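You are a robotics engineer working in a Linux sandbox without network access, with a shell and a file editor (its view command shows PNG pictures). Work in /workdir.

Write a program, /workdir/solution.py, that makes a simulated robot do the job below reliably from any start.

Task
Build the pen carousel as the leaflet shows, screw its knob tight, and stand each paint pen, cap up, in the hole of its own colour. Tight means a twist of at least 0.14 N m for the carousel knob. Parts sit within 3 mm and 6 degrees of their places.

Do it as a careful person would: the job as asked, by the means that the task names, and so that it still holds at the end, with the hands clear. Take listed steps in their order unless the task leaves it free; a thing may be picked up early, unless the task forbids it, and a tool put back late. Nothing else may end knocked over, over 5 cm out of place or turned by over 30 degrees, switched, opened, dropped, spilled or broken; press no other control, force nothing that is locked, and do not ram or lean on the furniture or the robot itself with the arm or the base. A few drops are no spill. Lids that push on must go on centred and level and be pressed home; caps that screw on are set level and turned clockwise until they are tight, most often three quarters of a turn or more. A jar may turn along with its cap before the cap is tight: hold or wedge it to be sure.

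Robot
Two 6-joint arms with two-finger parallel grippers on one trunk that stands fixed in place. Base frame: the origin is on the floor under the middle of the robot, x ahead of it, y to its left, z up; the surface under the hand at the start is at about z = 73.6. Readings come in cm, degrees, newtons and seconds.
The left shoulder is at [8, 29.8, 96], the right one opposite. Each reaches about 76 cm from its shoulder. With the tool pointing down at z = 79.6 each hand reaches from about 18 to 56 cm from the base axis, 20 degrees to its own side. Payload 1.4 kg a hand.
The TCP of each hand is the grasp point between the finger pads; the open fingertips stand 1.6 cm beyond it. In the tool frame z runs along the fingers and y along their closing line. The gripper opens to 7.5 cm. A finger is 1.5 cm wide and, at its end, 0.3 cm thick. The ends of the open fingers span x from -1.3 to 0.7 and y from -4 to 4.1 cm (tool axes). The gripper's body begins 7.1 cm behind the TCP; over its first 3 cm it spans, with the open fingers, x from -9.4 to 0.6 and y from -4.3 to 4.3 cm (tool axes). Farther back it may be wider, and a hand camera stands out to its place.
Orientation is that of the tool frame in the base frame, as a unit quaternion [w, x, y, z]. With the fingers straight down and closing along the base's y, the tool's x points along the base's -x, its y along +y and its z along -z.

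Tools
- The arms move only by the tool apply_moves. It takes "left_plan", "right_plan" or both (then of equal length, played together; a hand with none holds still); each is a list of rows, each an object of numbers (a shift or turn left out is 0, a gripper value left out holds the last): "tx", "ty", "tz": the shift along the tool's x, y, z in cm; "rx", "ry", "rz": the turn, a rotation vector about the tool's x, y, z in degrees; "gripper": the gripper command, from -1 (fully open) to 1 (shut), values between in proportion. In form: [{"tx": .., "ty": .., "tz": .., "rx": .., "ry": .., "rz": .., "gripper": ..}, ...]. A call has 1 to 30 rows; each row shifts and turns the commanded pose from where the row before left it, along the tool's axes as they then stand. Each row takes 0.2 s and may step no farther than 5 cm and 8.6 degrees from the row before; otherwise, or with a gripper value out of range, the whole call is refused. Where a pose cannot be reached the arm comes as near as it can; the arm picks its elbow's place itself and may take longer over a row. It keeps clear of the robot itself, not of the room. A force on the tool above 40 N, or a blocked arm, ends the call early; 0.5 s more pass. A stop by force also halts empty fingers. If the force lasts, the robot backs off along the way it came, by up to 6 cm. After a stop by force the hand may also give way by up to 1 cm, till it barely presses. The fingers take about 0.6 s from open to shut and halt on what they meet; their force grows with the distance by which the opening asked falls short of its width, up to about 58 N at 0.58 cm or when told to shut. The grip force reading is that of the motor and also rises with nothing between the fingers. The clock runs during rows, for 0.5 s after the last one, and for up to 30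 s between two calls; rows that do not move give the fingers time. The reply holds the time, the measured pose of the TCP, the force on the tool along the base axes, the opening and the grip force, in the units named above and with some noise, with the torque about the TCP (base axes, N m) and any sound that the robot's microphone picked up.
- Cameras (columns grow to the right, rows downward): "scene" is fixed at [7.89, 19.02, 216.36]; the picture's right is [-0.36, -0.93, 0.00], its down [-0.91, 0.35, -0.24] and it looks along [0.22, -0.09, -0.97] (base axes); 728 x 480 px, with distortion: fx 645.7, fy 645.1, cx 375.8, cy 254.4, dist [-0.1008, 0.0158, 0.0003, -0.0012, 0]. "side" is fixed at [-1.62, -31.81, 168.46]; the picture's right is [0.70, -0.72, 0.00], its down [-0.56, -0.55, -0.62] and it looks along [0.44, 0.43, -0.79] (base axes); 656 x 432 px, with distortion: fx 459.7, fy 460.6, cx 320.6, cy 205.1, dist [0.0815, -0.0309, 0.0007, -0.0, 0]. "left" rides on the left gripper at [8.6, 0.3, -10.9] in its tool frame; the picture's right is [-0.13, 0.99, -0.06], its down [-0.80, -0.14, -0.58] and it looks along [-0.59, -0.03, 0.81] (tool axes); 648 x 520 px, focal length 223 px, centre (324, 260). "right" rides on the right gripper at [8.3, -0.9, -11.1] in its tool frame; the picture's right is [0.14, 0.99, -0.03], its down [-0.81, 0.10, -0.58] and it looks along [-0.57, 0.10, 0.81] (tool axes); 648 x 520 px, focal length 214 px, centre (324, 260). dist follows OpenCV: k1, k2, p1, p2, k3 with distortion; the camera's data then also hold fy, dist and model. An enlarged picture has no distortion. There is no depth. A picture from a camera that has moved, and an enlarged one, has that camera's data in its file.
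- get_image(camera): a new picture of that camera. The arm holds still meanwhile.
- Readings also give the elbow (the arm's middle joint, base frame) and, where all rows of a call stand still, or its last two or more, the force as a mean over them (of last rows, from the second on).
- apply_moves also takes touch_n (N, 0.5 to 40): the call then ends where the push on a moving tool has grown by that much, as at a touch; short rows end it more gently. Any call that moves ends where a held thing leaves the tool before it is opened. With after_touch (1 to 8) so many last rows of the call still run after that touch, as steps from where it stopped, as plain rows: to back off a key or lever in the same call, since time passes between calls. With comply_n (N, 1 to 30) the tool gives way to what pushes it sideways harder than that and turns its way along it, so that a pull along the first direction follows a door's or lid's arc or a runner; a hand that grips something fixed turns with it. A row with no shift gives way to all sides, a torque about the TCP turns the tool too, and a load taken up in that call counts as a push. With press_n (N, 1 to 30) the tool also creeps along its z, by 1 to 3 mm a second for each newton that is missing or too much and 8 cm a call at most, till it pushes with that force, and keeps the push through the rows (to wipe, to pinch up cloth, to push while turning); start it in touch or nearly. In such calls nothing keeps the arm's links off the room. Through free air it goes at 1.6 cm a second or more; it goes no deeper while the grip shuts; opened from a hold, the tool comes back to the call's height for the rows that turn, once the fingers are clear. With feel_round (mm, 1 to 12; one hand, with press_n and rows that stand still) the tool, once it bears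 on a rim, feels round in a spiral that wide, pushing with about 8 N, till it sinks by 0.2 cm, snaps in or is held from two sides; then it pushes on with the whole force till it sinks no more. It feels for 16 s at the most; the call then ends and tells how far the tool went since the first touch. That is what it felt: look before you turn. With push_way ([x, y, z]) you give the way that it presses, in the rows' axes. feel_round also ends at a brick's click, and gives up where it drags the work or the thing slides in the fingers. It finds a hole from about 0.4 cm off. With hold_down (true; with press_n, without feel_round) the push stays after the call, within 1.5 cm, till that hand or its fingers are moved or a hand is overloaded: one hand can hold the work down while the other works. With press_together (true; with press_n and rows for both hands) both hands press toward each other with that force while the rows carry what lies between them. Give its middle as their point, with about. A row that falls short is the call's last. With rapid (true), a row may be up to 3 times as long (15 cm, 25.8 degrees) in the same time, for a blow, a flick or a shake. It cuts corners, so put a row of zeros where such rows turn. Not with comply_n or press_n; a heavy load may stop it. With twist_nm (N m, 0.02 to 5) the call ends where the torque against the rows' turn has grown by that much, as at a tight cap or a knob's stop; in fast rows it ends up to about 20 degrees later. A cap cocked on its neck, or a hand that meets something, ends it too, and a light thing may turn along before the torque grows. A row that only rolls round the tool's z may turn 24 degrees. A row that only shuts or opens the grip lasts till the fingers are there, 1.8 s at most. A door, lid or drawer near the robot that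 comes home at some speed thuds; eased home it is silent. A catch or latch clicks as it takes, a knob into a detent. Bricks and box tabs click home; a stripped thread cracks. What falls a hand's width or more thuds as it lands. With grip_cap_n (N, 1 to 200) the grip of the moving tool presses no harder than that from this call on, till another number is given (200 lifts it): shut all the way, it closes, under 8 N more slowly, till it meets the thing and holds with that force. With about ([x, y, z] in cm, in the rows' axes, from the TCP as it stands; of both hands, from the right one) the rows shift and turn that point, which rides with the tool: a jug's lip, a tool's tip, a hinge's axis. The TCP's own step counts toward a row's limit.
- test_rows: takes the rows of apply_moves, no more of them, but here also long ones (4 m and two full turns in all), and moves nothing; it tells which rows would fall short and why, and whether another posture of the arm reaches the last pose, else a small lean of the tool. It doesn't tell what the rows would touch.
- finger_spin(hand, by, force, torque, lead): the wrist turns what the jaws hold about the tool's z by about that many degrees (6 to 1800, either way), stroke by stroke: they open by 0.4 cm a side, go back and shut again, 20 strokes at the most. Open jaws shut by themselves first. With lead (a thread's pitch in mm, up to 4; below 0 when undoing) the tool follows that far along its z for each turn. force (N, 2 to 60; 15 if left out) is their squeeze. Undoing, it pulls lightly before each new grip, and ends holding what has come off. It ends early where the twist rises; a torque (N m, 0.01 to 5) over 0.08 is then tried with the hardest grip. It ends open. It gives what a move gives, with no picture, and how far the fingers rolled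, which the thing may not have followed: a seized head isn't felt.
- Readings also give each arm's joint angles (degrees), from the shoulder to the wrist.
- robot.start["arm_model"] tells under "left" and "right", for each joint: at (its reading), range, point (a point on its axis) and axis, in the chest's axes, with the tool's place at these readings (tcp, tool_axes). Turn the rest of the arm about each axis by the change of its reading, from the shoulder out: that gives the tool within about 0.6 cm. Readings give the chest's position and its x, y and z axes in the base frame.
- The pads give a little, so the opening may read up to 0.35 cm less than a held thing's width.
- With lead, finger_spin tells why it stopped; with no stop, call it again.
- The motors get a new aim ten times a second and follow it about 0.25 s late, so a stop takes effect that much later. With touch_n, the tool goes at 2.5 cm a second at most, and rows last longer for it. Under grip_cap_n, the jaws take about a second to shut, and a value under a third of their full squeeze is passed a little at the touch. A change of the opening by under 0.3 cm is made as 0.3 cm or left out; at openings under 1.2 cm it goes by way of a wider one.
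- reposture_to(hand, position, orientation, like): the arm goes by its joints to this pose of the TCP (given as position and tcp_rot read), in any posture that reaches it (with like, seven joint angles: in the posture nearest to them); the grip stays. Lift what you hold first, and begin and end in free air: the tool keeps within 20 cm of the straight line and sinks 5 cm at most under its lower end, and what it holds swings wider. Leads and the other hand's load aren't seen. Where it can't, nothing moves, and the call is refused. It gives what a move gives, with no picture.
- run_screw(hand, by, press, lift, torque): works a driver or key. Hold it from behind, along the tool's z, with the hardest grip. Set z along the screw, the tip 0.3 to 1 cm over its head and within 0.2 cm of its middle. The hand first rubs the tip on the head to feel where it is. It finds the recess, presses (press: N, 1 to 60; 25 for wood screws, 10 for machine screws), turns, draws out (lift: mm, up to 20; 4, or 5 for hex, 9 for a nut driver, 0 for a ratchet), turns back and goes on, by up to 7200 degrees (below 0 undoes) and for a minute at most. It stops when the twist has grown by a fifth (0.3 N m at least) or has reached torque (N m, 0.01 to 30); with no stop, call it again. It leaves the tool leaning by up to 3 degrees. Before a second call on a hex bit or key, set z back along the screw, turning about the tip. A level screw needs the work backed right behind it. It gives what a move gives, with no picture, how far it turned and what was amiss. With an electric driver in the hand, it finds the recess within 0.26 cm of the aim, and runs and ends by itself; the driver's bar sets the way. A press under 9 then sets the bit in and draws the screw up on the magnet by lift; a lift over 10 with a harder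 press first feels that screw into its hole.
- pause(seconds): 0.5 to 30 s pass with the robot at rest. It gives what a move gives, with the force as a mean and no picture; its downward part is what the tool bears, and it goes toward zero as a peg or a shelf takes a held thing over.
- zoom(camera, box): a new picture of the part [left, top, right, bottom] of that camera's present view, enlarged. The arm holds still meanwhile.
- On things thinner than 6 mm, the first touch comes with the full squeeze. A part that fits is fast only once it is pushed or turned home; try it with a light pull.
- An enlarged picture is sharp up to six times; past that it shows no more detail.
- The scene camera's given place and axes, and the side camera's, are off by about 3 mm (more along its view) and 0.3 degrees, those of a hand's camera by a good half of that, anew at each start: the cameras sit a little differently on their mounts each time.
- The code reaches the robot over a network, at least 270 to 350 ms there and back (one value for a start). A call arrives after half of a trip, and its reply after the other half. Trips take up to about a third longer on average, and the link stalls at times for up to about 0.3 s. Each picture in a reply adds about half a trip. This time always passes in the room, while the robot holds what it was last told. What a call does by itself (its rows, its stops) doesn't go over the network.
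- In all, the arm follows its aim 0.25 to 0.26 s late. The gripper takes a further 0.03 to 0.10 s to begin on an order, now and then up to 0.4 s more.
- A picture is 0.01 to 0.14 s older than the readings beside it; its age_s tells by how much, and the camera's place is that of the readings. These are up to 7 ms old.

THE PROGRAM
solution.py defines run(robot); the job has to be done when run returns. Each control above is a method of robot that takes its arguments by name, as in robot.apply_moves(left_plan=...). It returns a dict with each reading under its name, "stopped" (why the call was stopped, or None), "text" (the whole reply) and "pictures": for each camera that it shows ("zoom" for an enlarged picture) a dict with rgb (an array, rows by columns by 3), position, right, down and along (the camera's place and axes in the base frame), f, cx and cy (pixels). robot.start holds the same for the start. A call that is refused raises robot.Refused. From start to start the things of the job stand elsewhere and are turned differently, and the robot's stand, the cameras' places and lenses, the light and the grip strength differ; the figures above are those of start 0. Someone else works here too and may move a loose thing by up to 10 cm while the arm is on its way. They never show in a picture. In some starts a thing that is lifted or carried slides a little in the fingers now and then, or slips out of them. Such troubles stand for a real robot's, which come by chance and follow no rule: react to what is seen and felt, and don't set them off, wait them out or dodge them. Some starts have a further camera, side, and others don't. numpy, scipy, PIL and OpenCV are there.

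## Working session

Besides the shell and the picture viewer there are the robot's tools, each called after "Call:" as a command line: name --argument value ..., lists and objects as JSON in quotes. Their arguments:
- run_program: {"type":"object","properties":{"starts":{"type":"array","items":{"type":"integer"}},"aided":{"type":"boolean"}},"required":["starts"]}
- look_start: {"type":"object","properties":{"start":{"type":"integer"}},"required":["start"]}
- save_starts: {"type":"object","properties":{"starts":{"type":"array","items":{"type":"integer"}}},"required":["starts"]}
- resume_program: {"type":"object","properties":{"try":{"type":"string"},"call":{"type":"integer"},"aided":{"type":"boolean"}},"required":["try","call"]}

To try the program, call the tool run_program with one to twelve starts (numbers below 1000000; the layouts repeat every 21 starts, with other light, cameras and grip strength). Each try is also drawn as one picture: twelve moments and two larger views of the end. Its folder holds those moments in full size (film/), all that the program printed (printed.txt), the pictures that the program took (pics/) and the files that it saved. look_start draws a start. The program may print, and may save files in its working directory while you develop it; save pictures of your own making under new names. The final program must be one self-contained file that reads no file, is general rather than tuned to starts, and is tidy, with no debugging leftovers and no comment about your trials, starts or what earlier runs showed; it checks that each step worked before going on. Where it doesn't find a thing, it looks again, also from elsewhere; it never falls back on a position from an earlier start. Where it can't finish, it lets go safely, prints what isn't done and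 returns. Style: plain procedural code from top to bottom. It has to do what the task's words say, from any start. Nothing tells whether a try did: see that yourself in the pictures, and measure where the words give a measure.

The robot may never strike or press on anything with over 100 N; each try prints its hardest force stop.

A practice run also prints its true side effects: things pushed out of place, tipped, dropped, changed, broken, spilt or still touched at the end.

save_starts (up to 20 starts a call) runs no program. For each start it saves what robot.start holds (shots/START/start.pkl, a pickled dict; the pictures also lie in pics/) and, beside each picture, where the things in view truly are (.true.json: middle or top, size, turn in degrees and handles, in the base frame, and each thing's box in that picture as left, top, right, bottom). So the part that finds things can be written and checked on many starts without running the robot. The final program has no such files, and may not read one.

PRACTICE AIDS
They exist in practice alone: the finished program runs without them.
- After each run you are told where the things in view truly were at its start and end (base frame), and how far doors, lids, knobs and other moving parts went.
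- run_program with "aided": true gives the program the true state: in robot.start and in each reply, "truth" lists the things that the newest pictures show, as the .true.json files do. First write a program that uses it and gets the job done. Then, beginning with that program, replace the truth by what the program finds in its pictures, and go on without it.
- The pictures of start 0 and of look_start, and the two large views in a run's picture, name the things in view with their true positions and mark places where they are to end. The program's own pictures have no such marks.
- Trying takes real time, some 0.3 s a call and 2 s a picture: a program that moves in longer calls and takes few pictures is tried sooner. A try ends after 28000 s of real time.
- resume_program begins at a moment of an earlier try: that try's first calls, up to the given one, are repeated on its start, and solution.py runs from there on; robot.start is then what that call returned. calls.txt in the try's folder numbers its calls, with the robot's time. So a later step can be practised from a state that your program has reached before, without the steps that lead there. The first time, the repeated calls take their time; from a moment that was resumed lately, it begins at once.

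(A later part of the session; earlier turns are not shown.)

Call:
run_program --starts '[64,69,75,78,66,74,70,65,76,80]' --aided true

```text
start 64: the program crashed; ended at 107 s after 66 calls; force stops 0; side effects: none; picture: runs/022_start64/film.png
truly, at the start (base frame, cm): thrust bearing middle [38.0, 0.6, 74.8], turned 76.0 degrees; pen tray middle [50.8, 17.6, 75.4], turned 29.0 degrees; short spacer middle [25.9, 9.9, 74.1], turned 108.0 degrees; colour wheel middle [58.1, -16.7, 75.7], turned -154.0 degrees; long spacer middle [36.1, 5.5, 75.6], turned -128.0 degrees; nib dish middle [32.7, 25.0, 75.1], turned 15.0 degrees; brass collar middle [37.9, -3.0, 74.8], turned 102.0 degrees; red paint pen middle [54.3, -31.3, 81.4], turned -102.0 degrees; orange paint pen middle [46.9, 37.6, 81.4], turned 159.0 degrees; yellow paint pen middle [59.2, -30.7, 81.4], turned 29.0 degrees; green paint pen middle [37.3, 35.3, 81.4], turned 120.0 degrees; teal paint pen middle [59.9, -35.6, 81.4], turned -92.0 degrees; blue paint pen middle [64.8, -35.0, 81.4], turned 45.0 degrees; purple paint pen middle [42.1, 36.4, 81.4], turned -61.0 degrees; pink paint pen middle [43.3, 31.6, 81.4], turned -178.0 degrees; brown paint pen middle [48.1, 32.8, 81.4], turned 83.0 degrees
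truly, at the end (base frame, cm): thrust bearing middle [38.0, 0.6, 74.8], turned 76.0 degrees; pen tray middle [50.8, 17.6, 75.4], turned 29.0 degrees; short spacer middle [25.9, 9.9, 74.1], turned 108.0 degrees; colour wheel middle [58.1, -16.7, 75.7], turned -154.0 degrees; long spacer middle [36.1, 5.5, 75.6], turned -128.0 degrees; nib dish middle [32.7, 25.0, 75.1], turned 15.0 degrees; brass collar middle [37.9, -3.0, 74.8], turned 102.0 degrees; red paint pen middle [54.3, -31.3, 81.4], turned -102.0 degrees; orange paint pen middle [46.9, 37.6, 81.4], turned 159.0 degrees; yellow paint pen middle [59.2, -30.7, 81.4], turned 29.0 degrees; green paint pen middle [37.3, 35.3, 81.4], turned 120.0 degrees; teal paint pen middle [59.9, -35.6, 81.4], turned -92.0 degrees; blue paint pen middle [64.8, -35.0, 81.4], turned 45.0 degrees; purple paint pen middle [42.1, 36.4, 81.4], turned -61.0 degrees; pink paint pen middle [43.3, 31.6, 81.4], turned -178.0 degrees; brown paint pen middle [48.1, 32.8, 81.4], turned 83.0 degrees
Traceback (most recent call last):
  File "solution.py", line 1903, in run
    undone = do_job(job)
  File "solution.py", line 1960, in g
    r = f(*a, **k)
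  File "solution.py", line 1886, in do_job
    if not survey(job):
           ~~~~~~^^^^^
  File "solution.py", line 1960, in g
    r = f(*a, **k)
  File "solution.py", line 1494, in survey
    if calibrate(job, above + plain, enlarged + [whole]) and measure_base(job, above + plain + enlarged):
       ~~~~~~~~~^^^^^^^^^^^^^^^^^^^^^^^^^^^^^^^^^^^^^^^^
  File "solution.py", line 1960, in g
    r = f(*a, **k)
  File "solution.py", line 634, in calibrate
    offset = finger_offset(job, hand, own[hand])
  File "solution.py", line 623, in finger_offset
    return locate(fingers, [np.eye(4)], 1.0, [view], [0.25, 0.25, 0.3, 0, 0, 0, 0]).pose
           ~~~~~~^^^^^^^^^^^^^^^^^^^^^^^^^^^^^^^^^^^^^^^^^^^^^^^^^^^^^^^^^^^^^^^^^^
  File "solution.py", line 1960, in g
    r = f(*a, **k)
  File "solution.py", line 797, in locate
    pose, score = max((search_shape(shape, guess, scale, views, spread) for guess in guesses), key=lambda found: found[1])
                  ~~~^^^^^^^^^^^^^^^^^^^^^^^^^^^^^^^^^^^^^^^^^^^^^^^^^^^^^^^^^^^^^^^^^^^^^^^^^^^^^^^^^^^^^^^^^^^^^^^^^^^^^
  File "solution.py", line 797, in <genexpr>
    pose, score = max((search_shape(shape, guess, scale, views, spread) for guess in guesses), key=lambda found: found[1])
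                       ~~~~~~~~~~~~^^^^^^^^^^^^^^^^^^^^^^^^^^^^^^^^^^^^
  File "solution.py", line 721, in search_shape
    outlines = [outline(shape, sized(pose, scale), view) for view in views]
                ~~~~~~~^^^^^^^^^^^^^^^^^^^^^^^^^^^^^^^^^
  File "solution.py", line 681, in outline
    for other, its_place in view.screens:
                            ^^^^^^^^^^^^
AttributeError: 'types.SimpleNamespace' object has no attribute 'screens'

start 69: the program crashed; ended at 106 s after 66 calls; force stops 0; side effects: none; picture: runs/022_start69/film.png
truly, at the start (base frame, cm): thrust bearing middle [37.3, 0.7, 75.0], turned -141.0 degrees; pen tray middle [48.0, 18.6, 75.6], turned 169.0 degrees; short spacer middle [67.8, -22.8, 74.3], turned 91.0 degrees; colour wheel middle [53.4, -15.5, 75.9], turned 103.0 degrees; long spacer middle [38.0, 10.1, 75.8], turned 148.0 degrees; nib dish middle [29.5, 6.2, 75.3], turned 136.0 degrees; brass collar middle [36.5, -6.7, 75.0], turned -101.0 degrees; red paint pen middle [59.6, -32.3, 81.3], turned 62.0 degrees; orange paint pen middle [44.2, 38.2, 81.3], turned -58.0 degrees; yellow paint pen middle [41.6, 32.1, 81.3], turned -132.0 degrees; green paint pen middle [46.0, 33.9, 81.3], turned -153.0 degrees; teal paint pen middle [50.2, -27.7, 81.3], turned -52.0 degrees; blue paint pen middle [54.9, -27.7, 81.3], turned 8.0 degrees; purple paint pen middle [50.3, -32.3, 81.3], turned -92.0 degrees; pink paint pen middle [39.9, 36.4, 81.3], turned 36.0 degrees; brown paint pen middle [54.9, -32.3, 81.3], turned -179.0 degrees
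truly, at the end (base frame, cm): thrust bearing middle [37.3, 0.7, 75.0], turned -141.0 degrees; pen tray middle [48.0, 18.6, 75.6], turned 169.0 degrees; short spacer middle [67.8, -22.8, 74.3], turned 91.0 degrees; colour wheel middle [53.4, -15.5, 75.9], turned 103.0 degrees; long spacer middle [38.0, 10.1, 75.8], turned 148.0 degrees; nib dish middle [29.5, 6.2, 75.3], turned 136.0 degrees; brass collar middle [36.5, -6.7, 75.0], turned -101.0 degrees; red paint pen middle [59.6, -32.3, 81.3], turned 62.0 degrees; orange paint pen middle [44.2, 38.2, 81.3], turned -58.0 degrees; yellow paint pen middle [41.6, 32.1, 81.3], turned -132.0 degrees; green paint pen middle [46.0, 33.9, 81.3], turned -153.0 degrees; teal paint pen middle [50.2, -27.7, 81.3], turned -52.0 degrees; blue paint pen middle [54.9, -27.7, 81.3], turned 8.0 degrees; purple paint pen middle [50.3, -32.3, 81.3], turned -92.0 degrees; pink paint pen middle [39.9, 36.4, 81.3], turned 36.0 degrees; brown paint pen middle [54.9, -32.3, 81.3], turned -179.0 degrees
Traceback (most recent call last):
  File "solution.py", line 1903, in run
    undone = do_job(job)
  File "solution.py", line 1960, in g
    r = f(*a, **k)
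  File "solution.py", line 1886, in do_job
    if not survey(job):
           ~~~~~~^^^^^
  File "solution.py", line 1960, in g
    r = f(*a, **k)
  File "solution.py", line 1494, in survey
    if calibrate(job, above + plain, enlarged + [whole]) and measure_base(job, above + plain + enlarged):
       ~~~~~~~~~^^^^^^^^^^^^^^^^^^^^^^^^^^^^^^^^^^^^^^^^
  File "solution.py", line 1960, in g
    r = f(*a, **k)
  File "solution.py", line 634, in calibrate
    offset = finger_offset(job, hand, own[hand])
  File "solution.py", line 623, in finger_offset
    return locate(fingers, [np.eye(4)], 1.0, [view], [0.25, 0.25, 0.3, 0, 0, 0, 0]).pose
           ~~~~~~^^^^^^^^^^^^^^^^^^^^^^^^^^^^^^^^^^^^^^^^^^^^^^^^^^^^^^^^^^^^^^^^^^
  File "solution.py", line 1960, in g
    r = f(*a, **k)
  File "solution.py", line 797, in locate
    pose, score = max((search_shape(shape, guess, scale, views, spread) for guess in guesses), key=lambda found: found[1])
                  ~~~^^^^^^^^^^^^^^^^^^^^^^^^^^^^^^^^^^^^^^^^^^^^^^^^^^^^^^^^^^^^^^^^^^^^^^^^^^^^^^^^^^^^^^^^^^^^^^^^^^^^^
  File "solution.py", line 797, in <genexpr>
    pose, score = max((search_shape(shape, guess, scale, views, spread) for guess in guesses), key=lambda found: found[1])
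                       ~~~~~~~~~~~~^^^^^^^^^^^^^^^^^^^^^^^^^^^^^^^^^^^^
  File "solution.py", line 721, in search_shape
    outlines = [outline(shape, sized(pose, scale), view) for view in views]
                ~~~~~~~^^^^^^^^^^^^^^^^^^^^^^^^^^^^^^^^^
  File "solution.py", line 681, in outline
    for other, its_place in view.screens:
                            ^^^^^^^^^^^^
AttributeError: 'types.SimpleNamespace' object has no attribute 'screens'

start 75: the program crashed; ended at 109 s after 66 calls; force stops 0; side effects: none; picture: runs/022_start75/film.png
truly, at the start (base frame, cm): thrust bearing middle [34.3, 7.7, 75.6], turned -58.0 degrees; pen tray middle [55.6, 17.6, 76.1], turned 173.0 degrees; short spacer middle [36.6, -2.4, 75.9], turned -65.0 degrees; colour wheel middle [53.1, -12.8, 76.4], turned 156.0 degrees; long spacer middle [37.1, 14.4, 76.3], turned -129.0 degrees; nib dish middle [35.9, 29.3, 75.9], turned -110.0 degrees; brass collar middle [37.4, -31.2, 75.6], turned 128.0 degrees; red paint pen middle [53.9, 36.9, 82.0], turned 88.0 degrees; orange paint pen middle [47.6, -26.4, 82.0], turned -45.0 degrees; yellow paint pen middle [49.1, 37.1, 82.0], turned 63.0 degrees; green paint pen middle [43.5, -28.7, 82.0], turned -167.0 degrees; teal paint pen middle [50.0, -30.6, 82.0], turned -137.0 degrees; blue paint pen middle [53.7, 32.1, 82.0], turned -109.0 degrees; purple paint pen middle [54.1, -28.3, 82.0], turned 24.0 degrees; pink paint pen middle [58.7, 36.7, 82.0], turned -119.0 degrees; brown paint pen middle [51.8, -24.1, 82.0], turned -148.0 degrees
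truly, at the end (base frame, cm): thrust bearing middle [34.3, 7.7, 75.6], turned -58.0 degrees; pen tray middle [55.6, 17.6, 76.1], turned 173.0 degrees; short spacer middle [36.6, -2.4, 75.9], turned -65.0 degrees; colour wheel middle [53.1, -12.8, 76.4], turned 156.0 degrees; long spacer middle [37.1, 14.4, 76.3], turned -129.0 degrees; nib dish middle [35.9, 29.3, 75.9], turned -110.0 degrees; brass collar middle [37.4, -31.2, 75.6], turned 128.0 degrees; red paint pen middle [53.9, 36.9, 82.0], turned 88.0 degrees; orange paint pen middle [47.6, -26.4, 82.0], turned -45.0 degrees; yellow paint pen middle [49.1, 37.1, 82.0], turned 63.0 degrees; green paint pen middle [43.5, -28.7, 82.0], turned -167.0 degrees; teal paint pen middle [50.0, -30.6, 82.0], turned -137.0 degrees; blue paint pen middle [53.7, 32.1, 82.0], turned -109.0 degrees; purple paint pen middle [54.1, -28.3, 82.0], turned 24.0 degrees; pink paint pen middle [58.7, 36.7, 82.0], turned -119.0 degrees; brown paint pen middle [51.8, -24.1, 82.0], turned -148.0 degrees
Traceback (most recent call last):
  File "solution.py", line 1903, in run
    undone = do_job(job)
  File "solution.py", line 1960, in g
    r = f(*a, **k)
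  File "solution.py", line 1886, in do_job
    if not survey(job):
           ~~~~~~^^^^^
  File "solution.py", line 1960, in g
    r = f(*a, **k)
  File "solution.py", line 1494, in survey
    if calibrate(job, above + plain, enlarged + [whole]) and measure_base(job, above + plain + enlarged):
       ~~~~~~~~~^^^^^^^^^^^^^^^^^^^^^^^^^^^^^^^^^^^^^^^^
  File "solution.py", line 1960, in g
    r = f(*a, **k)
  File "solution.py", line 634, in calibrate
    offset = finger_offset(job, hand, own[hand])
  File "solution.py", line 623, in finger_offset
    return locate(fingers, [np.eye(4)], 1.0, [view], [0.25, 0.25, 0.3, 0, 0, 0, 0]).pose
           ~~~~~~^^^^^^^^^^^^^^^^^^^^^^^^^^^^^^^^^^^^^^^^^^^^^^^^^^^^^^^^^^^^^^^^^^
  File "solution.py", line 1960, in g
    r = f(*a, **k)
  File "solution.py", line 797, in locate
    pose, score = max((search_shape(shape, guess, scale, views, spread) for guess in guesses), key=lambda found: found[1])
                  ~~~^^^^^^^^^^^^^^^^^^^^^^^^^^^^^^^^^^^^^^^^^^^^^^^^^^^^^^^^^^^^^^^^^^^^^^^^^^^^^^^^^^^^^^^^^^^^^^^^^^^^^
  File "solution.py", line 797, in <genexpr>
    pose, score = max((search_shape(shape, guess, scale, views, spread) for guess in guesses), key=lambda found: found[1])
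                       ~~~~~~~~~~~~^^^^^^^^^^^^^^^^^^^^^^^^^^^^^^^^^^^^
  File "solution.py", line 721, in search_shape
    outlines = [outline(shape, sized(pose, scale), view) for view in views]
                ~~~~~~~^^^^^^^^^^^^^^^^^^^^^^^^^^^^^^^^^
  File "solution.py", line 681, in outline
    for other, its_place in view.screens:
                            ^^^^^^^^^^^^
AttributeError: 'types.SimpleNamespace' object has no attribute 'screens'

start 78: the program crashed; ended at 103 s after 66 calls; force stops 0; side effects: none; picture: runs/022_start78/film.png
truly, at the start (base frame, cm): thrust bearing middle [40.5, 7.0, 75.2], turned 27.0 degrees; pen tray middle [55.7, 24.5, 75.8], turned 80.0 degrees; short spacer middle [40.8, 15.2, 75.5], turned -114.0 degrees; colour wheel middle [46.5, -8.8, 76.1], turned -47.0 degrees; long spacer middle [31.7, -26.0, 76.0], turned 167.0 degrees; nib dish middle [32.6, 16.8, 75.5], turned 6.0 degrees; brass collar middle [36.9, 4.9, 75.2], turned -165.0 degrees; red paint pen middle [63.9, 33.5, 82.0], turned 81.0 degrees; orange paint pen middle [66.2, 38.0, 82.0], turned -151.0 degrees; yellow paint pen middle [57.2, 42.7, 82.0], turned 174.0 degrees; green paint pen middle [54.9, 38.2, 82.0], turned -129.0 degrees; teal paint pen middle [53.6, -24.2, 82.0], turned 114.0 degrees; blue paint pen middle [42.6, -26.8, 82.0], turned 170.0 degrees; purple paint pen middle [59.4, 35.8, 82.0], turned -14.0 degrees; pink paint pen middle [47.6, -28.0, 82.0], turned -167.0 degrees; brown paint pen middle [43.8, -21.9, 82.0], turned 148.0 degrees
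truly, at the end (base frame, cm): thrust bearing middle [40.5, 7.0, 75.2], turned 27.0 degrees; pen tray middle [55.7, 24.5, 75.8], turned 80.0 degrees; short spacer middle [40.8, 15.2, 75.5], turned -114.0 degrees; colour wheel middle [46.5, -8.8, 76.1], turned -47.0 degrees; long spacer middle [31.7, -26.0, 76.0], turned 167.0 degrees; nib dish middle [32.6, 16.8, 75.5], turned 6.0 degrees; brass collar middle [36.9, 4.9, 75.2], turned -165.0 degrees; red paint pen middle [63.9, 33.5, 82.0], turned 81.0 degrees; orange paint pen middle [66.2, 38.0, 82.0], turned -151.0 degrees; yellow paint pen middle [57.2, 42.7, 82.0], turned 174.0 degrees; green paint pen middle [54.9, 38.2, 82.0], turned -129.0 degrees; teal paint pen middle [53.6, -24.2, 82.0], turned 114.0 degrees; blue paint pen middle [42.6, -26.8, 82.0], turned 170.0 degrees; purple paint pen middle [59.4, 35.8, 82.0], turned -14.0 degrees; pink paint pen middle [47.6, -28.0, 82.0], turned -167.0 degrees; brown paint pen middle [43.8, -21.9, 82.0], turned 148.0 degrees
Traceback (most recent call last):
  File "solution.py", line 1903, in run
    undone = do_job(job)
  File "solution.py", line 1960, in g
    r = f(*a, **k)
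  File "solution.py", line 1886, in do_job
    if not survey(job):
           ~~~~~~^^^^^
  File "solution.py", line 1960, in g
    r = f(*a, **k)
  File "solution.py", line 1494, in survey
    if calibrate(job, above + plain, enlarged + [whole]) and measure_base(job, above + plain + enlarged):
       ~~~~~~~~~^^^^^^^^^^^^^^^^^^^^^^^^^^^^^^^^^^^^^^^^
  File "solution.py", line 1960, in g
    r = f(*a, **k)
  File "solution.py", line 634, in calibrate
    offset = finger_offset(job, hand, own[hand])
  File "solution.py", line 623, in finger_offset
    return locate(fingers, [np.eye(4)], 1.0, [view], [0.25, 0.25, 0.3, 0, 0, 0, 0]).pose
           ~~~~~~^^^^^^^^^^^^^^^^^^^^^^^^^^^^^^^^^^^^^^^^^^^^^^^^^^^^^^^^^^^^^^^^^^
  File "solution.py", line 1960, in g
    r = f(*a, **k)
  File "solution.py", line 797, in locate
    pose, score = max((search_shape(shape, guess, scale, views, spread) for guess in guesses), key=lambda found: found[1])
                  ~~~^^^^^^^^^^^^^^^^^^^^^^^^^^^^^^^^^^^^^^^^^^^^^^^^^^^^^^^^^^^^^^^^^^^^^^^^^^^^^^^^^^^^^^^^^^^^^^^^^^^^^
  File "solution.py", line 797, in <genexpr>
    pose, score = max((search_shape(shape, guess, scale, views, spread) for guess in guesses), key=lambda found: found[1])
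                       ~~~~~~~~~~~~^^^^^^^^^^^^^^^^^^^^^^^^^^^^^^^^^^^^
  File "solution.py", line 721, in search_shape
    outlines = [outline(shape, sized(pose, scale), view) for view in views]
                ~~~~~~~^^^^^^^^^^^^^^^^^^^^^^^^^^^^^^^^^
  File "solution.py", line 681, in outline
    for other, its_place in view.screens:
                            ^^^^^^^^^^^^
AttributeError: 'types.SimpleNamespace' object has no attribute 'screens'

start 66: the program crashed; ended at 110 s after 68 calls; force stops 0; side effects: none; picture: runs/022_start66/film.png
truly, at the start (base frame, cm): thrust bearing middle [32.3, 21.9, 75.0], turned -163.0 degrees; pen tray middle [53.3, 5.3, 75.6], turned 58.0 degrees; short spacer middle [53.1, -21.4, 75.3], turned -128.0 degrees; colour wheel middle [46.6, 36.6, 75.9], turned 121.0 degrees; long spacer middle [32.5, 25.9, 75.8], turned -110.0 degrees; nib dish middle [23.9, 26.7, 75.0], turned -125.0 degrees; brass collar middle [33.1, 16.3, 75.0], turned 15.0 degrees; red paint pen middle [40.7, 56.3, 82.1], turned 11.0 degrees; orange paint pen middle [48.4, -10.3, 82.1], turned 112.0 degrees; yellow paint pen middle [59.0, -11.0, 82.1], turned 97.0 degrees; green paint pen middle [58.6, -16.3, 82.1], turned -42.0 degrees; teal paint pen middle [45.5, 50.5, 82.1], turned 7.0 degrees; blue paint pen middle [51.3, 55.3, 82.1], turned -114.0 degrees; purple paint pen middle [48.0, -15.6, 82.1], turned 71.0 degrees; pink paint pen middle [46.0, 55.8, 82.1], turned -126.0 degrees; brown paint pen middle [53.3, -16.0, 82.1], turned 167.0 degrees
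truly, at the end (base frame, cm): thrust bearing middle [32.3, 21.9, 75.0], turned -163.0 degrees; pen tray middle [53.3, 5.3, 75.6], turned 58.0 degrees; short spacer middle [53.1, -21.4, 75.3], turned -128.0 degrees; colour wheel middle [46.6, 36.6, 75.9], turned 121.0 degrees; long spacer middle [32.5, 25.9, 75.8], turned -110.0 degrees; nib dish middle [23.9, 26.7, 75.0], turned -125.0 degrees; brass collar middle [33.1, 16.3, 75.0], turned 15.0 degrees; red paint pen middle [40.7, 56.3, 82.1], turned 11.0 degrees; orange paint pen middle [48.4, -10.3, 82.1], turned 112.0 degrees; yellow paint pen middle [59.0, -11.0, 82.1], turned 97.0 degrees; green paint pen middle [58.6, -16.3, 82.1], turned -42.0 degrees; teal paint pen middle [45.5, 50.5, 82.1], turned 7.0 degrees; blue paint pen middle [51.3, 55.3, 82.1], turned -114.0 degrees; purple paint pen middle [48.0, -15.6, 82.1], turned 71.0 degrees; pink paint pen middle [46.0, 55.8, 82.1], turned -126.0 degrees; brown paint pen middle [53.3, -16.0, 82.1], turned 167.0 degrees
Traceback (most recent call last):
  File "solution.py", line 1903, in run
    undone = do_job(job)
  File "solution.py", line 1960, in g
    r = f(*a, **k)
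  File "solution.py", line 1886, in do_job
    if not survey(job):
           ~~~~~~^^^^^
  File "solution.py", line 1960, in g
    r = f(*a, **k)
  File "solution.py", line 1494, in survey
    if calibrate(job, above + plain, enlarged + [whole]) and measure_base(job, above + plain + enlarged):
       ~~~~~~~~~^^^^^^^^^^^^^^^^^^^^^^^^^^^^^^^^^^^^^^^^
  File "solution.py", line 1960, in g
    r = f(*a, **k)
  File "solution.py", line 634, in calibrate
    offset = finger_offset(job, hand, own[hand])
  File "solution.py", line 623, in finger_offset
    return locate(fingers, [np.eye(4)], 1.0, [view], [0.25, 0.25, 0.3, 0, 0, 0, 0]).pose
           ~~~~~~^^^^^^^^^^^^^^^^^^^^^^^^^^^^^^^^^^^^^^^^^^^^^^^^^^^^^^^^^^^^^^^^^^
  File "solution.py", line 1960, in g
    r = f(*a, **k)
  File "solution.py", line 797, in locate
    pose, score = max((search_shape(shape, guess, scale, views, spread) for guess in guesses), key=lambda found: found[1])
                  ~~~^^^^^^^^^^^^^^^^^^^^^^^^^^^^^^^^^^^^^^^^^^^^^^^^^^^^^^^^^^^^^^^^^^^^^^^^^^^^^^^^^^^^^^^^^^^^^^^^^^^^^
  File "solution.py", line 797, in <genexpr>
    pose, score = max((search_shape(shape, guess, scale, views, spread) for guess in guesses), key=lambda found: found[1])
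                       ~~~~~~~~~~~~^^^^^^^^^^^^^^^^^^^^^^^^^^^^^^^^^^^^
  File "solution.py", line 721, in search_shape
    outlines = [outline(shape, sized(pose, scale), view) for view in views]
                ~~~~~~~^^^^^^^^^^^^^^^^^^^^^^^^^^^^^^^^^
  File "solution.py", line 681, in outline
    for other, its_place in view.screens:
                            ^^^^^^^^^^^^
AttributeError: 'types.SimpleNamespace' object has no attribute 'screens'

start 74: the program crashed; ended at 102 s after 66 calls; force stops 0; side effects: none; picture: runs/022_start74/film.png
truly, at the start (base frame, cm): thrust bearing middle [39.6, 0.7, 75.1], turned 68.0 degrees; pen tray middle [54.5, -17.3, 75.8], turned 77.0 degrees; short spacer middle [65.2, -32.7, 75.4], turned 61.0 degrees; colour wheel middle [49.8, 16.8, 76.1], turned -165.0 degrees; long spacer middle [36.9, 8.3, 76.0], turned -63.0 degrees; nib dish middle [30.5, 2.6, 75.4], turned 109.0 degrees; brass collar middle [38.5, -8.6, 75.1], turned 78.0 degrees; red paint pen middle [52.5, 29.6, 82.0], turned -105.0 degrees; orange paint pen middle [58.4, -34.0, 82.0], turned 101.0 degrees; yellow paint pen middle [57.8, -28.9, 82.0], turned -66.0 degrees; green paint pen middle [42.6, 35.4, 82.0], turned 95.0 degrees; teal paint pen middle [53.8, -39.7, 82.0], turned -17.0 degrees; blue paint pen middle [42.2, 30.2, 82.0], turned -71.0 degrees; purple paint pen middle [52.8, 34.7, 82.0], turned 112.0 degrees; pink paint pen middle [47.4, 29.9, 82.0], turned 130.0 degrees; brown paint pen middle [52.7, -29.4, 82.0], turned -4.0 degrees
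truly, at the end (base frame, cm): thrust bearing middle [39.6, 0.7, 75.1], turned 68.0 degrees; pen tray middle [54.5, -17.3, 75.8], turned 77.0 degrees; short spacer middle [65.2, -32.7, 75.4], turned 61.0 degrees; colour wheel middle [49.8, 16.8, 76.1], turned -165.0 degrees; long spacer middle [36.9, 8.3, 76.0], turned -63.0 degrees; nib dish middle [30.5, 2.6, 75.4], turned 109.0 degrees; brass collar middle [38.5, -8.6, 75.1], turned 78.0 degrees; red paint pen middle [52.5, 29.6, 82.0], turned -105.0 degrees; orange paint pen middle [58.4, -34.0, 82.0], turned 101.0 degrees; yellow paint pen middle [57.8, -28.9, 82.0], turned -66.0 degrees; green paint pen middle [42.6, 35.4, 82.0], turned 95.0 degrees; teal paint pen middle [53.8, -39.7, 82.0], turned -17.0 degrees; blue paint pen middle [42.2, 30.2, 82.0], turned -71.0 degrees; purple paint pen middle [52.8, 34.7, 82.0], turned 112.0 degrees; pink paint pen middle [47.4, 29.9, 82.0], turned 130.0 degrees; brown paint pen middle [52.7, -29.4, 82.0], turned -4.0 degrees
Traceback (most recent call last):
  File "solution.py", line 1903, in run
    undone = do_job(job)
  File "solution.py", line 1960, in g
    r = f(*a, **k)
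  File "solution.py", line 1886, in do_job
    if not survey(job):
           ~~~~~~^^^^^
  File "solution.py", line 1960, in g
    r = f(*a, **k)
  File "solution.py", line 1494, in survey
    if calibrate(job, above + plain, enlarged + [whole]) and measure_base(job, above + plain + enlarged):
       ~~~~~~~~~^^^^^^^^^^^^^^^^^^^^^^^^^^^^^^^^^^^^^^^^
  File "solution.py", line 1960, in g
    r = f(*a, **k)
  File "solution.py", line 634, in calibrate
    offset = finger_offset(job, hand, own[hand])
  File "solution.py", line 623, in finger_offset
    return locate(fingers, [np.eye(4)], 1.0, [view], [0.25, 0.25, 0.3, 0, 0, 0, 0]).pose
           ~~~~~~^^^^^^^^^^^^^^^^^^^^^^^^^^^^^^^^^^^^^^^^^^^^^^^^^^^^^^^^^^^^^^^^^^
  File "solution.py", line 1960, in g
    r = f(*a, **k)
  File "solution.py", line 797, in locate
    pose, score = max((search_shape(shape, guess, scale, views, spread) for guess in guesses), key=lambda found: found[1])
                  ~~~^^^^^^^^^^^^^^^^^^^^^^^^^^^^^^^^^^^^^^^^^^^^^^^^^^^^^^^^^^^^^^^^^^^^^^^^^^^^^^^^^^^^^^^^^^^^^^^^^^^^^
  File "solution.py", line 797, in <genexpr>
    pose, score = max((search_shape(shape, guess, scale, views, spread) for guess in guesses), key=lambda found: found[1])
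                       ~~~~~~~~~~~~^^^^^^^^^^^^^^^^^^^^^^^^^^^^^^^^^^^^
  File "solution.py", line 721, in search_shape
    outlines = [outline(shape, sized(pose, scale), view) for view in views]
                ~~~~~~~^^^^^^^^^^^^^^^^^^^^^^^^^^^^^^^^^
  File "solution.py", line 681, in outline
    for other, its_place in view.screens:
                            ^^^^^^^^^^^^
AttributeError: 'types.SimpleNamespace' object has no attribute 'screens'

start 70: the program crashed; ended at 102 s after 67 calls; force stops 0; side effects: none; picture: runs/022_start70/film.png
truly, at the start (base frame, cm): thrust bearing middle [31.1, 21.3, 76.6], turned 57.0 degrees; pen tray middle [50.7, 2.0, 77.2], turned -163.0 degrees; short spacer middle [30.1, -7.0, 75.7], turned -166.0 degrees; colour wheel middle [44.0, 36.1, 77.5], turned -123.0 degrees; long spacer middle [33.4, 27.7, 77.4], turned 3.0 degrees; nib dish middle [24.5, 32.7, 76.9], turned 26.0 degrees; brass collar middle [33.3, 11.4, 76.6], turned 141.0 degrees; red paint pen middle [50.0, -16.4, 83.0], turned 33.0 degrees; orange paint pen middle [48.0, -12.1, 83.0], turned -151.0 degrees; yellow paint pen middle [58.7, -12.4, 83.0], turned 11.0 degrees; green paint pen middle [54.4, -14.4, 83.0], turned -162.0 degrees; teal paint pen middle [40.1, 46.6, 83.0], turned -131.0 degrees; blue paint pen middle [41.5, 53.2, 83.0], turned 165.0 degrees; purple paint pen middle [56.7, -8.1, 83.0], turned 95.0 degrees; pink paint pen middle [33.5, 48.1, 83.0], turned -156.0 degrees; brown paint pen middle [36.1, 44.0, 83.0], turned 153.0 degrees
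truly, at the end (base frame, cm): thrust bearing middle [31.1, 21.3, 76.6], turned 57.0 degrees; pen tray middle [50.7, 2.0, 77.2], turned -163.0 degrees; short spacer middle [30.1, -7.0, 75.7], turned -166.0 degrees; colour wheel middle [44.0, 36.1, 77.5], turned -123.0 degrees; long spacer middle [33.4, 27.7, 77.4], turned 3.0 degrees; nib dish middle [24.5, 32.7, 76.9], turned 26.0 degrees; brass collar middle [33.3, 11.4, 76.6], turned 141.0 degrees; red paint pen middle [50.0, -16.4, 83.0], turned 33.0 degrees; orange paint pen middle [48.0, -12.1, 83.0], turned -151.0 degrees; yellow paint pen middle [58.7, -12.4, 83.0], turned 11.0 degrees; green paint pen middle [54.4, -14.4, 83.0], turned -162.0 degrees; teal paint pen middle [40.1, 46.6, 83.0], turned -131.0 degrees; blue paint pen middle [41.5, 53.2, 83.0], turned 165.0 degrees; purple paint pen middle [56.7, -8.1, 83.0], turned 95.0 degrees; pink paint pen middle [33.5, 48.1, 83.0], turned -156.0 degrees; brown paint pen middle [36.1, 44.0, 83.0], turned 153.0 degrees
Traceback (most recent call last):
  File "solution.py", line 1903, in run
    undone = do_job(job)
  File "solution.py", line 1960, in g
    r = f(*a, **k)
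  File "solution.py", line 1886, in do_job
    if not survey(job):
           ~~~~~~^^^^^
  File "solution.py", line 1960, in g
    r = f(*a, **k)
  File "solution.py", line 1494, in survey
    if calibrate(job, above + plain, enlarged + [whole]) and measure_base(job, above + plain + enlarged):
       ~~~~~~~~~^^^^^^^^^^^^^^^^^^^^^^^^^^^^^^^^^^^^^^^^
  File "solution.py", line 1960, in g
    r = f(*a, **k)
  File "solution.py", line 634, in calibrate
    offset = finger_offset(job, hand, own[hand])
  File "solution.py", line 623, in finger_offset
    return locate(fingers, [np.eye(4)], 1.0, [view], [0.25, 0.25, 0.3, 0, 0, 0, 0]).pose
           ~~~~~~^^^^^^^^^^^^^^^^^^^^^^^^^^^^^^^^^^^^^^^^^^^^^^^^^^^^^^^^^^^^^^^^^^
  File "solution.py", line 1960, in g
    r = f(*a, **k)
  File "solution.py", line 797, in locate
    pose, score = max((search_shape(shape, guess, scale, views, spread) for guess in guesses), key=lambda found: found[1])
                  ~~~^^^^^^^^^^^^^^^^^^^^^^^^^^^^^^^^^^^^^^^^^^^^^^^^^^^^^^^^^^^^^^^^^^^^^^^^^^^^^^^^^^^^^^^^^^^^^^^^^^^^^
  File "solution.py", line 797, in <genexpr>
    pose, score = max((search_shape(shape, guess, scale, views, spread) for guess in guesses), key=lambda found: found[1])
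                       ~~~~~~~~~~~~^^^^^^^^^^^^^^^^^^^^^^^^^^^^^^^^^^^^
  File "solution.py", line 721, in search_shape
    outlines = [outline(shape, sized(pose, scale), view) for view in views]
                ~~~~~~~^^^^^^^^^^^^^^^^^^^^^^^^^^^^^^^^^
  File "solution.py", line 681, in outline
    for other, its_place in view.screens:
                            ^^^^^^^^^^^^
AttributeError: 'types.SimpleNamespace' object has no attribute 'screens'

start 65: the program crashed; ended at 106 s after 67 calls; force stops 0; side effects: none; picture: runs/022_start65/film.png
truly, at the start (base frame, cm): thrust bearing middle [27.5, 30.5, 74.8], turned -70.0 degrees; pen tray middle [45.9, 44.1, 75.4], turned 102.0 degrees; short spacer middle [31.7, 36.3, 75.1], turned -67.0 degrees; colour wheel middle [46.5, 9.5, 75.7], turned 65.0 degrees; long spacer middle [29.1, 34.2, 75.6], turned 4.0 degrees; nib dish middle [23.3, 17.6, 75.1], turned 51.0 degrees; brass collar middle [26.3, 41.1, 74.8], turned -164.0 degrees; red paint pen middle [45.2, -4.8, 81.8], turned 139.0 degrees; orange paint pen middle [51.4, -8.9, 81.8], turned -14.0 degrees; yellow paint pen middle [33.7, 55.5, 81.8], turned -30.0 degrees; green paint pen middle [33.4, 60.7, 81.8], turned -29.0 degrees; teal paint pen middle [50.3, -3.8, 81.8], turned 100.0 degrees; blue paint pen middle [38.6, 60.9, 81.8], turned 29.0 degrees; purple paint pen middle [55.5, -2.7, 81.8], turned -117.0 degrees; pink paint pen middle [46.3, -9.9, 81.8], turned -120.0 degrees; brown paint pen middle [43.9, 61.2, 81.8], turned 77.0 degrees
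truly, at the end (base frame, cm): thrust bearing middle [27.5, 30.5, 74.8], turned -70.0 degrees; pen tray middle [45.9, 44.1, 75.4], turned 102.0 degrees; short spacer middle [31.7, 36.3, 75.1], turned -67.0 degrees; colour wheel middle [46.5, 9.5, 75.7], turned 65.0 degrees; long spacer middle [29.1, 34.2, 75.6], turned 4.0 degrees; nib dish middle [23.3, 17.6, 75.1], turned 51.0 degrees; brass collar middle [26.3, 41.1, 74.8], turned -164.0 degrees; red paint pen middle [45.2, -4.8, 81.8], turned 139.0 degrees; orange paint pen middle [51.4, -8.9, 81.8], turned -14.0 degrees; yellow paint pen middle [33.7, 55.5, 81.8], turned -30.0 degrees; green paint pen middle [33.4, 60.7, 81.8], turned -29.0 degrees; teal paint pen middle [50.3, -3.8, 81.8], turned 100.0 degrees; blue paint pen middle [38.6, 60.9, 81.8], turned 29.0 degrees; purple paint pen middle [55.5, -2.7, 81.8], turned -117.0 degrees; pink paint pen middle [46.3, -9.9, 81.8], turned -120.0 degrees; brown paint pen middle [43.9, 61.2, 81.8], turned 77.0 degrees
Traceback (most recent call last):
  File "solution.py", line 1903, in run
    undone = do_job(job)
  File "solution.py", line 1960, in g
    r = f(*a, **k)
  File "solution.py", line 1886, in do_job
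    if not survey(job):
           ~~~~~~^^^^^
  File "solution.py", line 1960, in g
    r = f(*a, **k)
  File "solution.py", line 1494, in survey
    if calibrate(job, above + plain, enlarged + [whole]) and measure_base(job, above + plain + enlarged):
       ~~~~~~~~~^^^^^^^^^^^^^^^^^^^^^^^^^^^^^^^^^^^^^^^^
  File "solution.py", line 1960, in g
    r = f(*a, **k)
  File "solution.py", line 634, in calibrate
    offset = finger_offset(job, hand, own[hand])
  File "solution.py", line 623, in finger_offset
    return locate(fingers, [np.eye(4)], 1.0, [view], [0.25, 0.25, 0.3, 0, 0, 0, 0]).pose
           ~~~~~~^^^^^^^^^^^^^^^^^^^^^^^^^^^^^^^^^^^^^^^^^^^^^^^^^^^^^^^^^^^^^^^^^^
  File "solution.py", line 1960, in g
    r = f(*a, **k)
  File "solution.py", line 797, in locate
    pose, score = max((search_shape(shape, guess, scale, views, spread) for guess in guesses), key=lambda found: found[1])
                  ~~~^^^^^^^^^^^^^^^^^^^^^^^^^^^^^^^^^^^^^^^^^^^^^^^^^^^^^^^^^^^^^^^^^^^^^^^^^^^^^^^^^^^^^^^^^^^^^^^^^^^^^
  File "solution.py", line 797, in <genexpr>
    pose, score = max((search_shape(shape, guess, scale, views, spread) for guess in guesses), key=lambda found: found[1])
                       ~~~~~~~~~~~~^^^^^^^^^^^^^^^^^^^^^^^^^^^^^^^^^^^^
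  File "solution.py", line 721, in search_shape
    outlines = [outline(shape, sized(pose, scale), view) for view in views]
                ~~~~~~~^^^^^^^^^^^^^^^^^^^^^^^^^^^^^^^^^
  File "solution.py", line 681, in outline
    for other, its_place in view.screens:
                            ^^^^^^^^^^^^
AttributeError: 'types.SimpleNamespace' object has no attribute 'screens'

start 76: the program crashed; ended at 108 s after 66 calls; force stops 0; side effects: none; picture: runs/022_start76/film.png
truly, at the start (base frame, cm): thrust bearing middle [40.2, 11.7, 74.8], turned -52.0 degrees; pen tray middle [50.9, -10.5, 75.4], turned 180.0 degrees; short spacer middle [39.2, -34.5, 74.0], turned 102.0 degrees; colour wheel middle [55.8, 20.5, 75.7], turned 90.0 degrees; long spacer middle [39.3, 16.0, 75.6], turned 136.0 degrees; nib dish middle [38.2, -0.5, 75.1], turned 149.0 degrees; brass collar middle [42.6, 15.4, 74.8], turned 16.0 degrees; red paint pen middle [52.9, 36.5, 81.2], turned 166.0 degrees; orange paint pen middle [47.5, -21.5, 81.2], turned -101.0 degrees; yellow paint pen middle [63.6, 36.8, 81.2], turned 133.0 degrees; green paint pen middle [52.1, -22.8, 81.2], turned 28.0 degrees; teal paint pen middle [44.9, -30.7, 81.2], turned 70.0 degrees; blue paint pen middle [49.5, -32.0, 81.2], turned 131.0 degrees; purple paint pen middle [54.9, 40.9, 81.2], turned -72.0 degrees; pink paint pen middle [57.3, 34.5, 81.2], turned -60.0 degrees; brown paint pen middle [46.2, -26.1, 81.2], turned -59.0 degrees
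truly, at the end (base frame, cm): thrust bearing middle [40.2, 11.7, 74.8], turned -52.0 degrees; pen tray middle [50.9, -10.5, 75.4], turned 180.0 degrees; short spacer middle [39.2, -34.5, 74.0], turned 102.0 degrees; colour wheel middle [55.8, 20.5, 75.7], turned 90.0 degrees; long spacer middle [39.3, 16.0, 75.6], turned 136.0 degrees; nib dish middle [38.2, -0.5, 75.1], turned 149.0 degrees; brass collar middle [42.6, 15.4, 74.8], turned 16.0 degrees; red paint pen middle [52.9, 36.5, 81.2], turned 166.0 degrees; orange paint pen middle [47.5, -21.5, 81.2], turned -101.0 degrees; yellow paint pen middle [63.6, 36.8, 81.2], turned 133.0 degrees; green paint pen middle [52.1, -22.8, 81.2], turned 28.0 degrees; teal paint pen middle [44.9, -30.7, 81.2], turned 70.0 degrees; blue paint pen middle [49.5, -32.0, 81.2], turned 131.0 degrees; purple paint pen middle [54.9, 40.9, 81.2], turned -72.0 degrees; pink paint pen middle [57.3, 34.5, 81.2], turned -60.0 degrees; brown paint pen middle [46.2, -26.1, 81.2], turned -59.0 degrees
Traceback (most recent call last):
  File "solution.py", line 1903, in run
    undone = do_job(job)
  File "solution.py", line 1960, in g
    r = f(*a, **k)
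  File "solution.py", line 1886, in do_job
    if not survey(job):
           ~~~~~~^^^^^
  File "solution.py", line 1960, in g
    r = f(*a, **k)
  File "solution.py", line 1494, in survey
    if calibrate(job, above + plain, enlarged + [whole]) and measure_base(job, above + plain + enlarged):
       ~~~~~~~~~^^^^^^^^^^^^^^^^^^^^^^^^^^^^^^^^^^^^^^^^
  File "solution.py", line 1960, in g
    r = f(*a, **k)
  File "solution.py", line 634, in calibrate
    offset = finger_offset(job, hand, own[hand])
  File "solution.py", line 623, in finger_offset
    return locate(fingers, [np.eye(4)], 1.0, [view], [0.25, 0.25, 0.3, 0, 0, 0, 0]).pose
           ~~~~~~^^^^^^^^^^^^^^^^^^^^^^^^^^^^^^^^^^^^^^^^^^^^^^^^^^^^^^^^^^^^^^^^^^
  File "solution.py", line 1960, in g
    r = f(*a, **k)
  File "solution.py", line 797, in locate
    pose, score = max((search_shape(shape, guess, scale, views, spread) for guess in guesses), key=lambda found: found[1])
                  ~~~^^^^^^^^^^^^^^^^^^^^^^^^^^^^^^^^^^^^^^^^^^^^^^^^^^^^^^^^^^^^^^^^^^^^^^^^^^^^^^^^^^^^^^^^^^^^^^^^^^^^^
  File "solution.py", line 797, in <genexpr>
    pose, score = max((search_shape(shape, guess, scale, views, spread) for guess in guesses), key=lambda found: found[1])
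                       ~~~~~~~~~~~~^^^^^^^^^^^^^^^^^^^^^^^^^^^^^^^^^^^^
  File "solution.py", line 721, in search_shape
    outlines = [outline(shape, sized(pose, scale), view) for view in views]
                ~~~~~~~^^^^^^^^^^^^^^^^^^^^^^^^^^^^^^^^^
  File "solution.py", line 681, in outline
    for other, its_place in view.screens:
                            ^^^^^^^^^^^^
AttributeError: 'types.SimpleNamespace' object has no attribute 'screens'

start 80: the program crashed; ended at 105 s after 66 calls; force stops 0; side effects: none; picture: runs/022_start80/film.png
truly, at the start (base frame, cm): thrust bearing middle [35.1, 4.7, 74.9], turned 62.0 degrees; pen tray middle [53.0, 16.5, 75.5], turned 47.0 degrees; short spacer middle [43.1, -39.9, 74.1], turned -71.0 degrees; colour wheel middle [52.7, -15.4, 75.8], turned -132.0 degrees; long spacer middle [41.8, 11.7, 75.7], turned 121.0 degrees; nib dish middle [31.3, -11.2, 75.2], turned 151.0 degrees; brass collar middle [34.4, -4.2, 74.9], turned 150.0 degrees; red paint pen middle [52.9, 34.3, 81.3], turned -52.0 degrees; orange paint pen middle [48.9, -35.6, 81.3], turned -179.0 degrees; yellow paint pen middle [53.6, -35.9, 81.3], turned -79.0 degrees; green paint pen middle [49.2, -30.9, 81.3], turned 49.0 degrees; teal paint pen middle [43.4, 34.4, 81.3], turned -73.0 degrees; blue paint pen middle [48.1, 29.6, 81.3], turned 115.0 degrees; purple paint pen middle [48.2, 34.3, 81.3], turned -153.0 degrees; pink paint pen middle [53.9, -31.1, 81.3], turned -172.0 degrees; brown paint pen middle [54.2, -26.4, 81.3], turned 126.0 degrees
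truly, at the end (base frame, cm): thrust bearing middle [35.1, 4.7, 74.9], turned 62.0 degrees; pen tray middle [53.0, 16.5, 75.5], turned 47.0 degrees; short spacer middle [43.1, -39.9, 74.1], turned -71.0 degrees; colour wheel middle [52.7, -15.4, 75.8], turned -132.0 degrees; long spacer middle [41.8, 11.7, 75.7], turned 121.0 degrees; nib dish middle [31.3, -11.2, 75.2], turned 151.0 degrees; brass collar middle [34.4, -4.2, 74.9], turned 150.0 degrees; red paint pen middle [52.9, 34.3, 81.3], turned -52.0 degrees; orange paint pen middle [48.9, -35.6, 81.3], turned -179.0 degrees; yellow paint pen middle [53.6, -35.9, 81.3], turned -79.0 degrees; green paint pen middle [49.2, -30.9, 81.3], turned 49.0 degrees; teal paint pen middle [43.4, 34.4, 81.3], turned -73.0 degrees; blue paint pen middle [48.1, 29.6, 81.3], turned 115.0 degrees; purple paint pen middle [48.2, 34.3, 81.3], turned -153.0 degrees; pink paint pen middle [53.9, -31.1, 81.3], turned -172.0 degrees; brown paint pen middle [54.2, -26.4, 81.3], turned 126.0 degrees
Traceback (most recent call last):
  File "solution.py", line 1903, in run
    undone = do_job(job)
  File "solution.py", line 1960, in g
    r = f(*a, **k)
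  File "solution.py", line 1886, in do_job
    if not survey(job):
           ~~~~~~^^^^^
  File "solution.py", line 1960, in g
    r = f(*a, **k)
  File "solution.py", line 1494, in survey
    if calibrate(job, above + plain, enlarged + [whole]) and measure_base(job, above + plain + enlarged):
       ~~~~~~~~~^^^^^^^^^^^^^^^^^^^^^^^^^^^^^^^^^^^^^^^^
  File "solution.py", line 1960, in g
    r = f(*a, **k)
  File "solution.py", line 634, in calibrate
    offset = finger_offset(job, hand, own[hand])
  File "solution.py", line 623, in finger_offset
    return locate(fingers, [np.eye(4)], 1.0, [view], [0.25, 0.25, 0.3, 0, 0, 0, 0]).pose
           ~~~~~~^^^^^^^^^^^^^^^^^^^^^^^^^^^^^^^^^^^^^^^^^^^^^^^^^^^^^^^^^^^^^^^^^^
  File "solution.py", line 1960, in g
    r = f(*a, **k)
  File "solution.py", line 797, in locate
    pose, score = max((search_shape(shape, guess, scale, views, spread) for guess in guesses), key=lambda found: found[1])
                  ~~~^^^^^^^^^^^^^^^^^^^^^^^^^^^^^^^^^^^^^^^^^^^^^^^^^^^^^^^^^^^^^^^^^^^^^^^^^^^^^^^^^^^^^^^^^^^^^^^^^^^^^
  File "solution.py", line 797, in <genexpr>
    pose, score = max((search_shape(shape, guess, scale, views, spread) for guess in guesses), key=lambda found: found[1])
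                       ~~~~~~~~~~~~^^^^^^^^^^^^^^^^^^^^^^^^^^^^^^^^^^^^
  File "solution.py", line 721, in search_shape
    outlines = [outline(shape, sized(pose, scale), view) for view in views]
                ~~~~~~~^^^^^^^^^^^^^^^^^^^^^^^^^^^^^^^^^
  File "solution.py", line 681, in outline
    for other, its_place in view.screens:
                            ^^^^^^^^^^^^
AttributeError: 'types.SimpleNamespace' object has no attribute 'screens'
```

```bash
cd /workdir && grep -n "SimpleNamespace(" src/*.py | cut -c1-170; sed -n '/^def finger_offset/,$p' src/40_calib.py; rm -rf runs/022_*/pics runs/022_*/film
```

```text
src/25_gripper.py:7:    return SimpleNamespace(corners=hull.points, faces=np.unique(hull.equations.round(4), axis=0))
src/30_pictures.py:22:    view = SimpleNamespace(camera=camera, rgb=np.ascontiguousarray(picture["rgb"]), f=picture["f"],
src/30_pictures.py:83:    return SimpleNamespace(**{**vars(view), **changes})
src/40_calib.py:139:    fingers = SimpleNamespace(points=np.r_[points, points * [1, -1, 1]], tangents=np.r_[tangents, tangents * [1, -1, 1]],
src/40_calib.py:142:    view = SimpleNamespace(rgb=np.dstack([bright] * 3), f=views[0].f, centre=views[0].centre, pose=job.mount[hand], hands=[])
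src/50_shapes.py:13:    return SimpleNamespace(tubes=tubes, points=np.vstack(points), tangents=np.vstack(tangents),
src/50_shapes.py:151:    return SimpleNamespace(pose=about(middle, to_pose(x)) @ pose, scale=scale * (1 + x[6]), found=found, length=length,
src/60_find.py:94:    field, spots = edge_field(SimpleNamespace(rgb=plan[y:y + h, x:x + w]), zoom), []
src/70_plan.py:104:    return SimpleNamespace(pose=pose, holder=holder, entry=entry, slack=slack, clear=max(top + 2.5 - pose[2, 3], 3),
src/70_plan.py:126:    return [SimpleNamespace(name=name, hand=hand, grip=grip, tool=tool, cost=cost, early=early, room=room)
src/88_run.py:7:    job = SimpleNamespace(robot=robot, lenses=lenses, joints={}, play=dict.fromkeys(SIDE, 0.0), poses={}, racks=[],
def finger_offset(job, hand, views):
    """The shift of the tool that puts the fingers where the hand's camera sees them."""
    corners = np.array([(0.6, 1.55, -3.2), (0.6, 0.83, -1.6), (0.6, 0.52, -0.3), (0.6, 0.24, 1.4), (0.6, -0.05, 1.4),
                        (-0.9, 0.02, 1.45), (-3.6, 0.17, -1.5)]) + [0, WIDE_OPEN / 2, 0]
    points = np.linspace(corners[:-1], corners[1:], 8)[1:-1].reshape(-1, 3)
    tangents = np.tile(unit(np.diff(corners, axis=0)), (6, 1))
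    fingers = SimpleNamespace(points=np.r_[points, points * [1, -1, 1]], tangents=np.r_[tangents, tangents * [1, -1, 1]],
                              tubes=np.zeros((0, 4)), pivot=0)
    bright = np.sort([grey(v.rgb) for v in views], 0)[-5:].mean(0).astype(np.uint8)
    view = SimpleNamespace(rgb=np.dstack([bright] * 3), f=views[0].f, centre=views[0].centre, pose=job.mount[hand], hands=[])
    return locate(fingers, [np.eye(4)], 1.0, [view], [0.25, 0.25, 0.3, 0, 0, 0, 0]).pose


def calibrate(job, views, others):
    """Learns from overlapping views how arms and cameras are off their readings, and corrects these and other views."""
    own = {hand: [v for v in views if v.camera == hand] for hand in SIDE}
    masks = {hand: gripper_mask(own[hand]) for hand in SIDE}
    found = [features(v, masks.get(v.camera, np.zeros(v.rgb.shape[:2], bool)), job.mat_z) for v in views]
    unknowns, miss = adjust_bundle(job, views, *find_tracks(views, found))
    job.true_mount["scene"] = job.mount["scene"] @ to_pose(unknowns[-6:])
    for hand, errors in zip(SIDE, unknowns[:-6].reshape(2, -1)):
        offset = finger_offset(job, hand, own[hand])
        job.errors[hand] = np.r_[errors[:22], to_six(to_pose(errors[22:]) @ offset)]
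        job.true_mount[hand] = inv(offset) @ job.mount[hand]
    for view, pose in zip(views + others, view_poses(job, views + others, unknowns)):
        view.pose = pose
        view.hands = [(pose @ inv(job.true_mount[view.camera]), WIDE_OPEN)] if view.camera in SIDE else []
    return miss < 0.8
```

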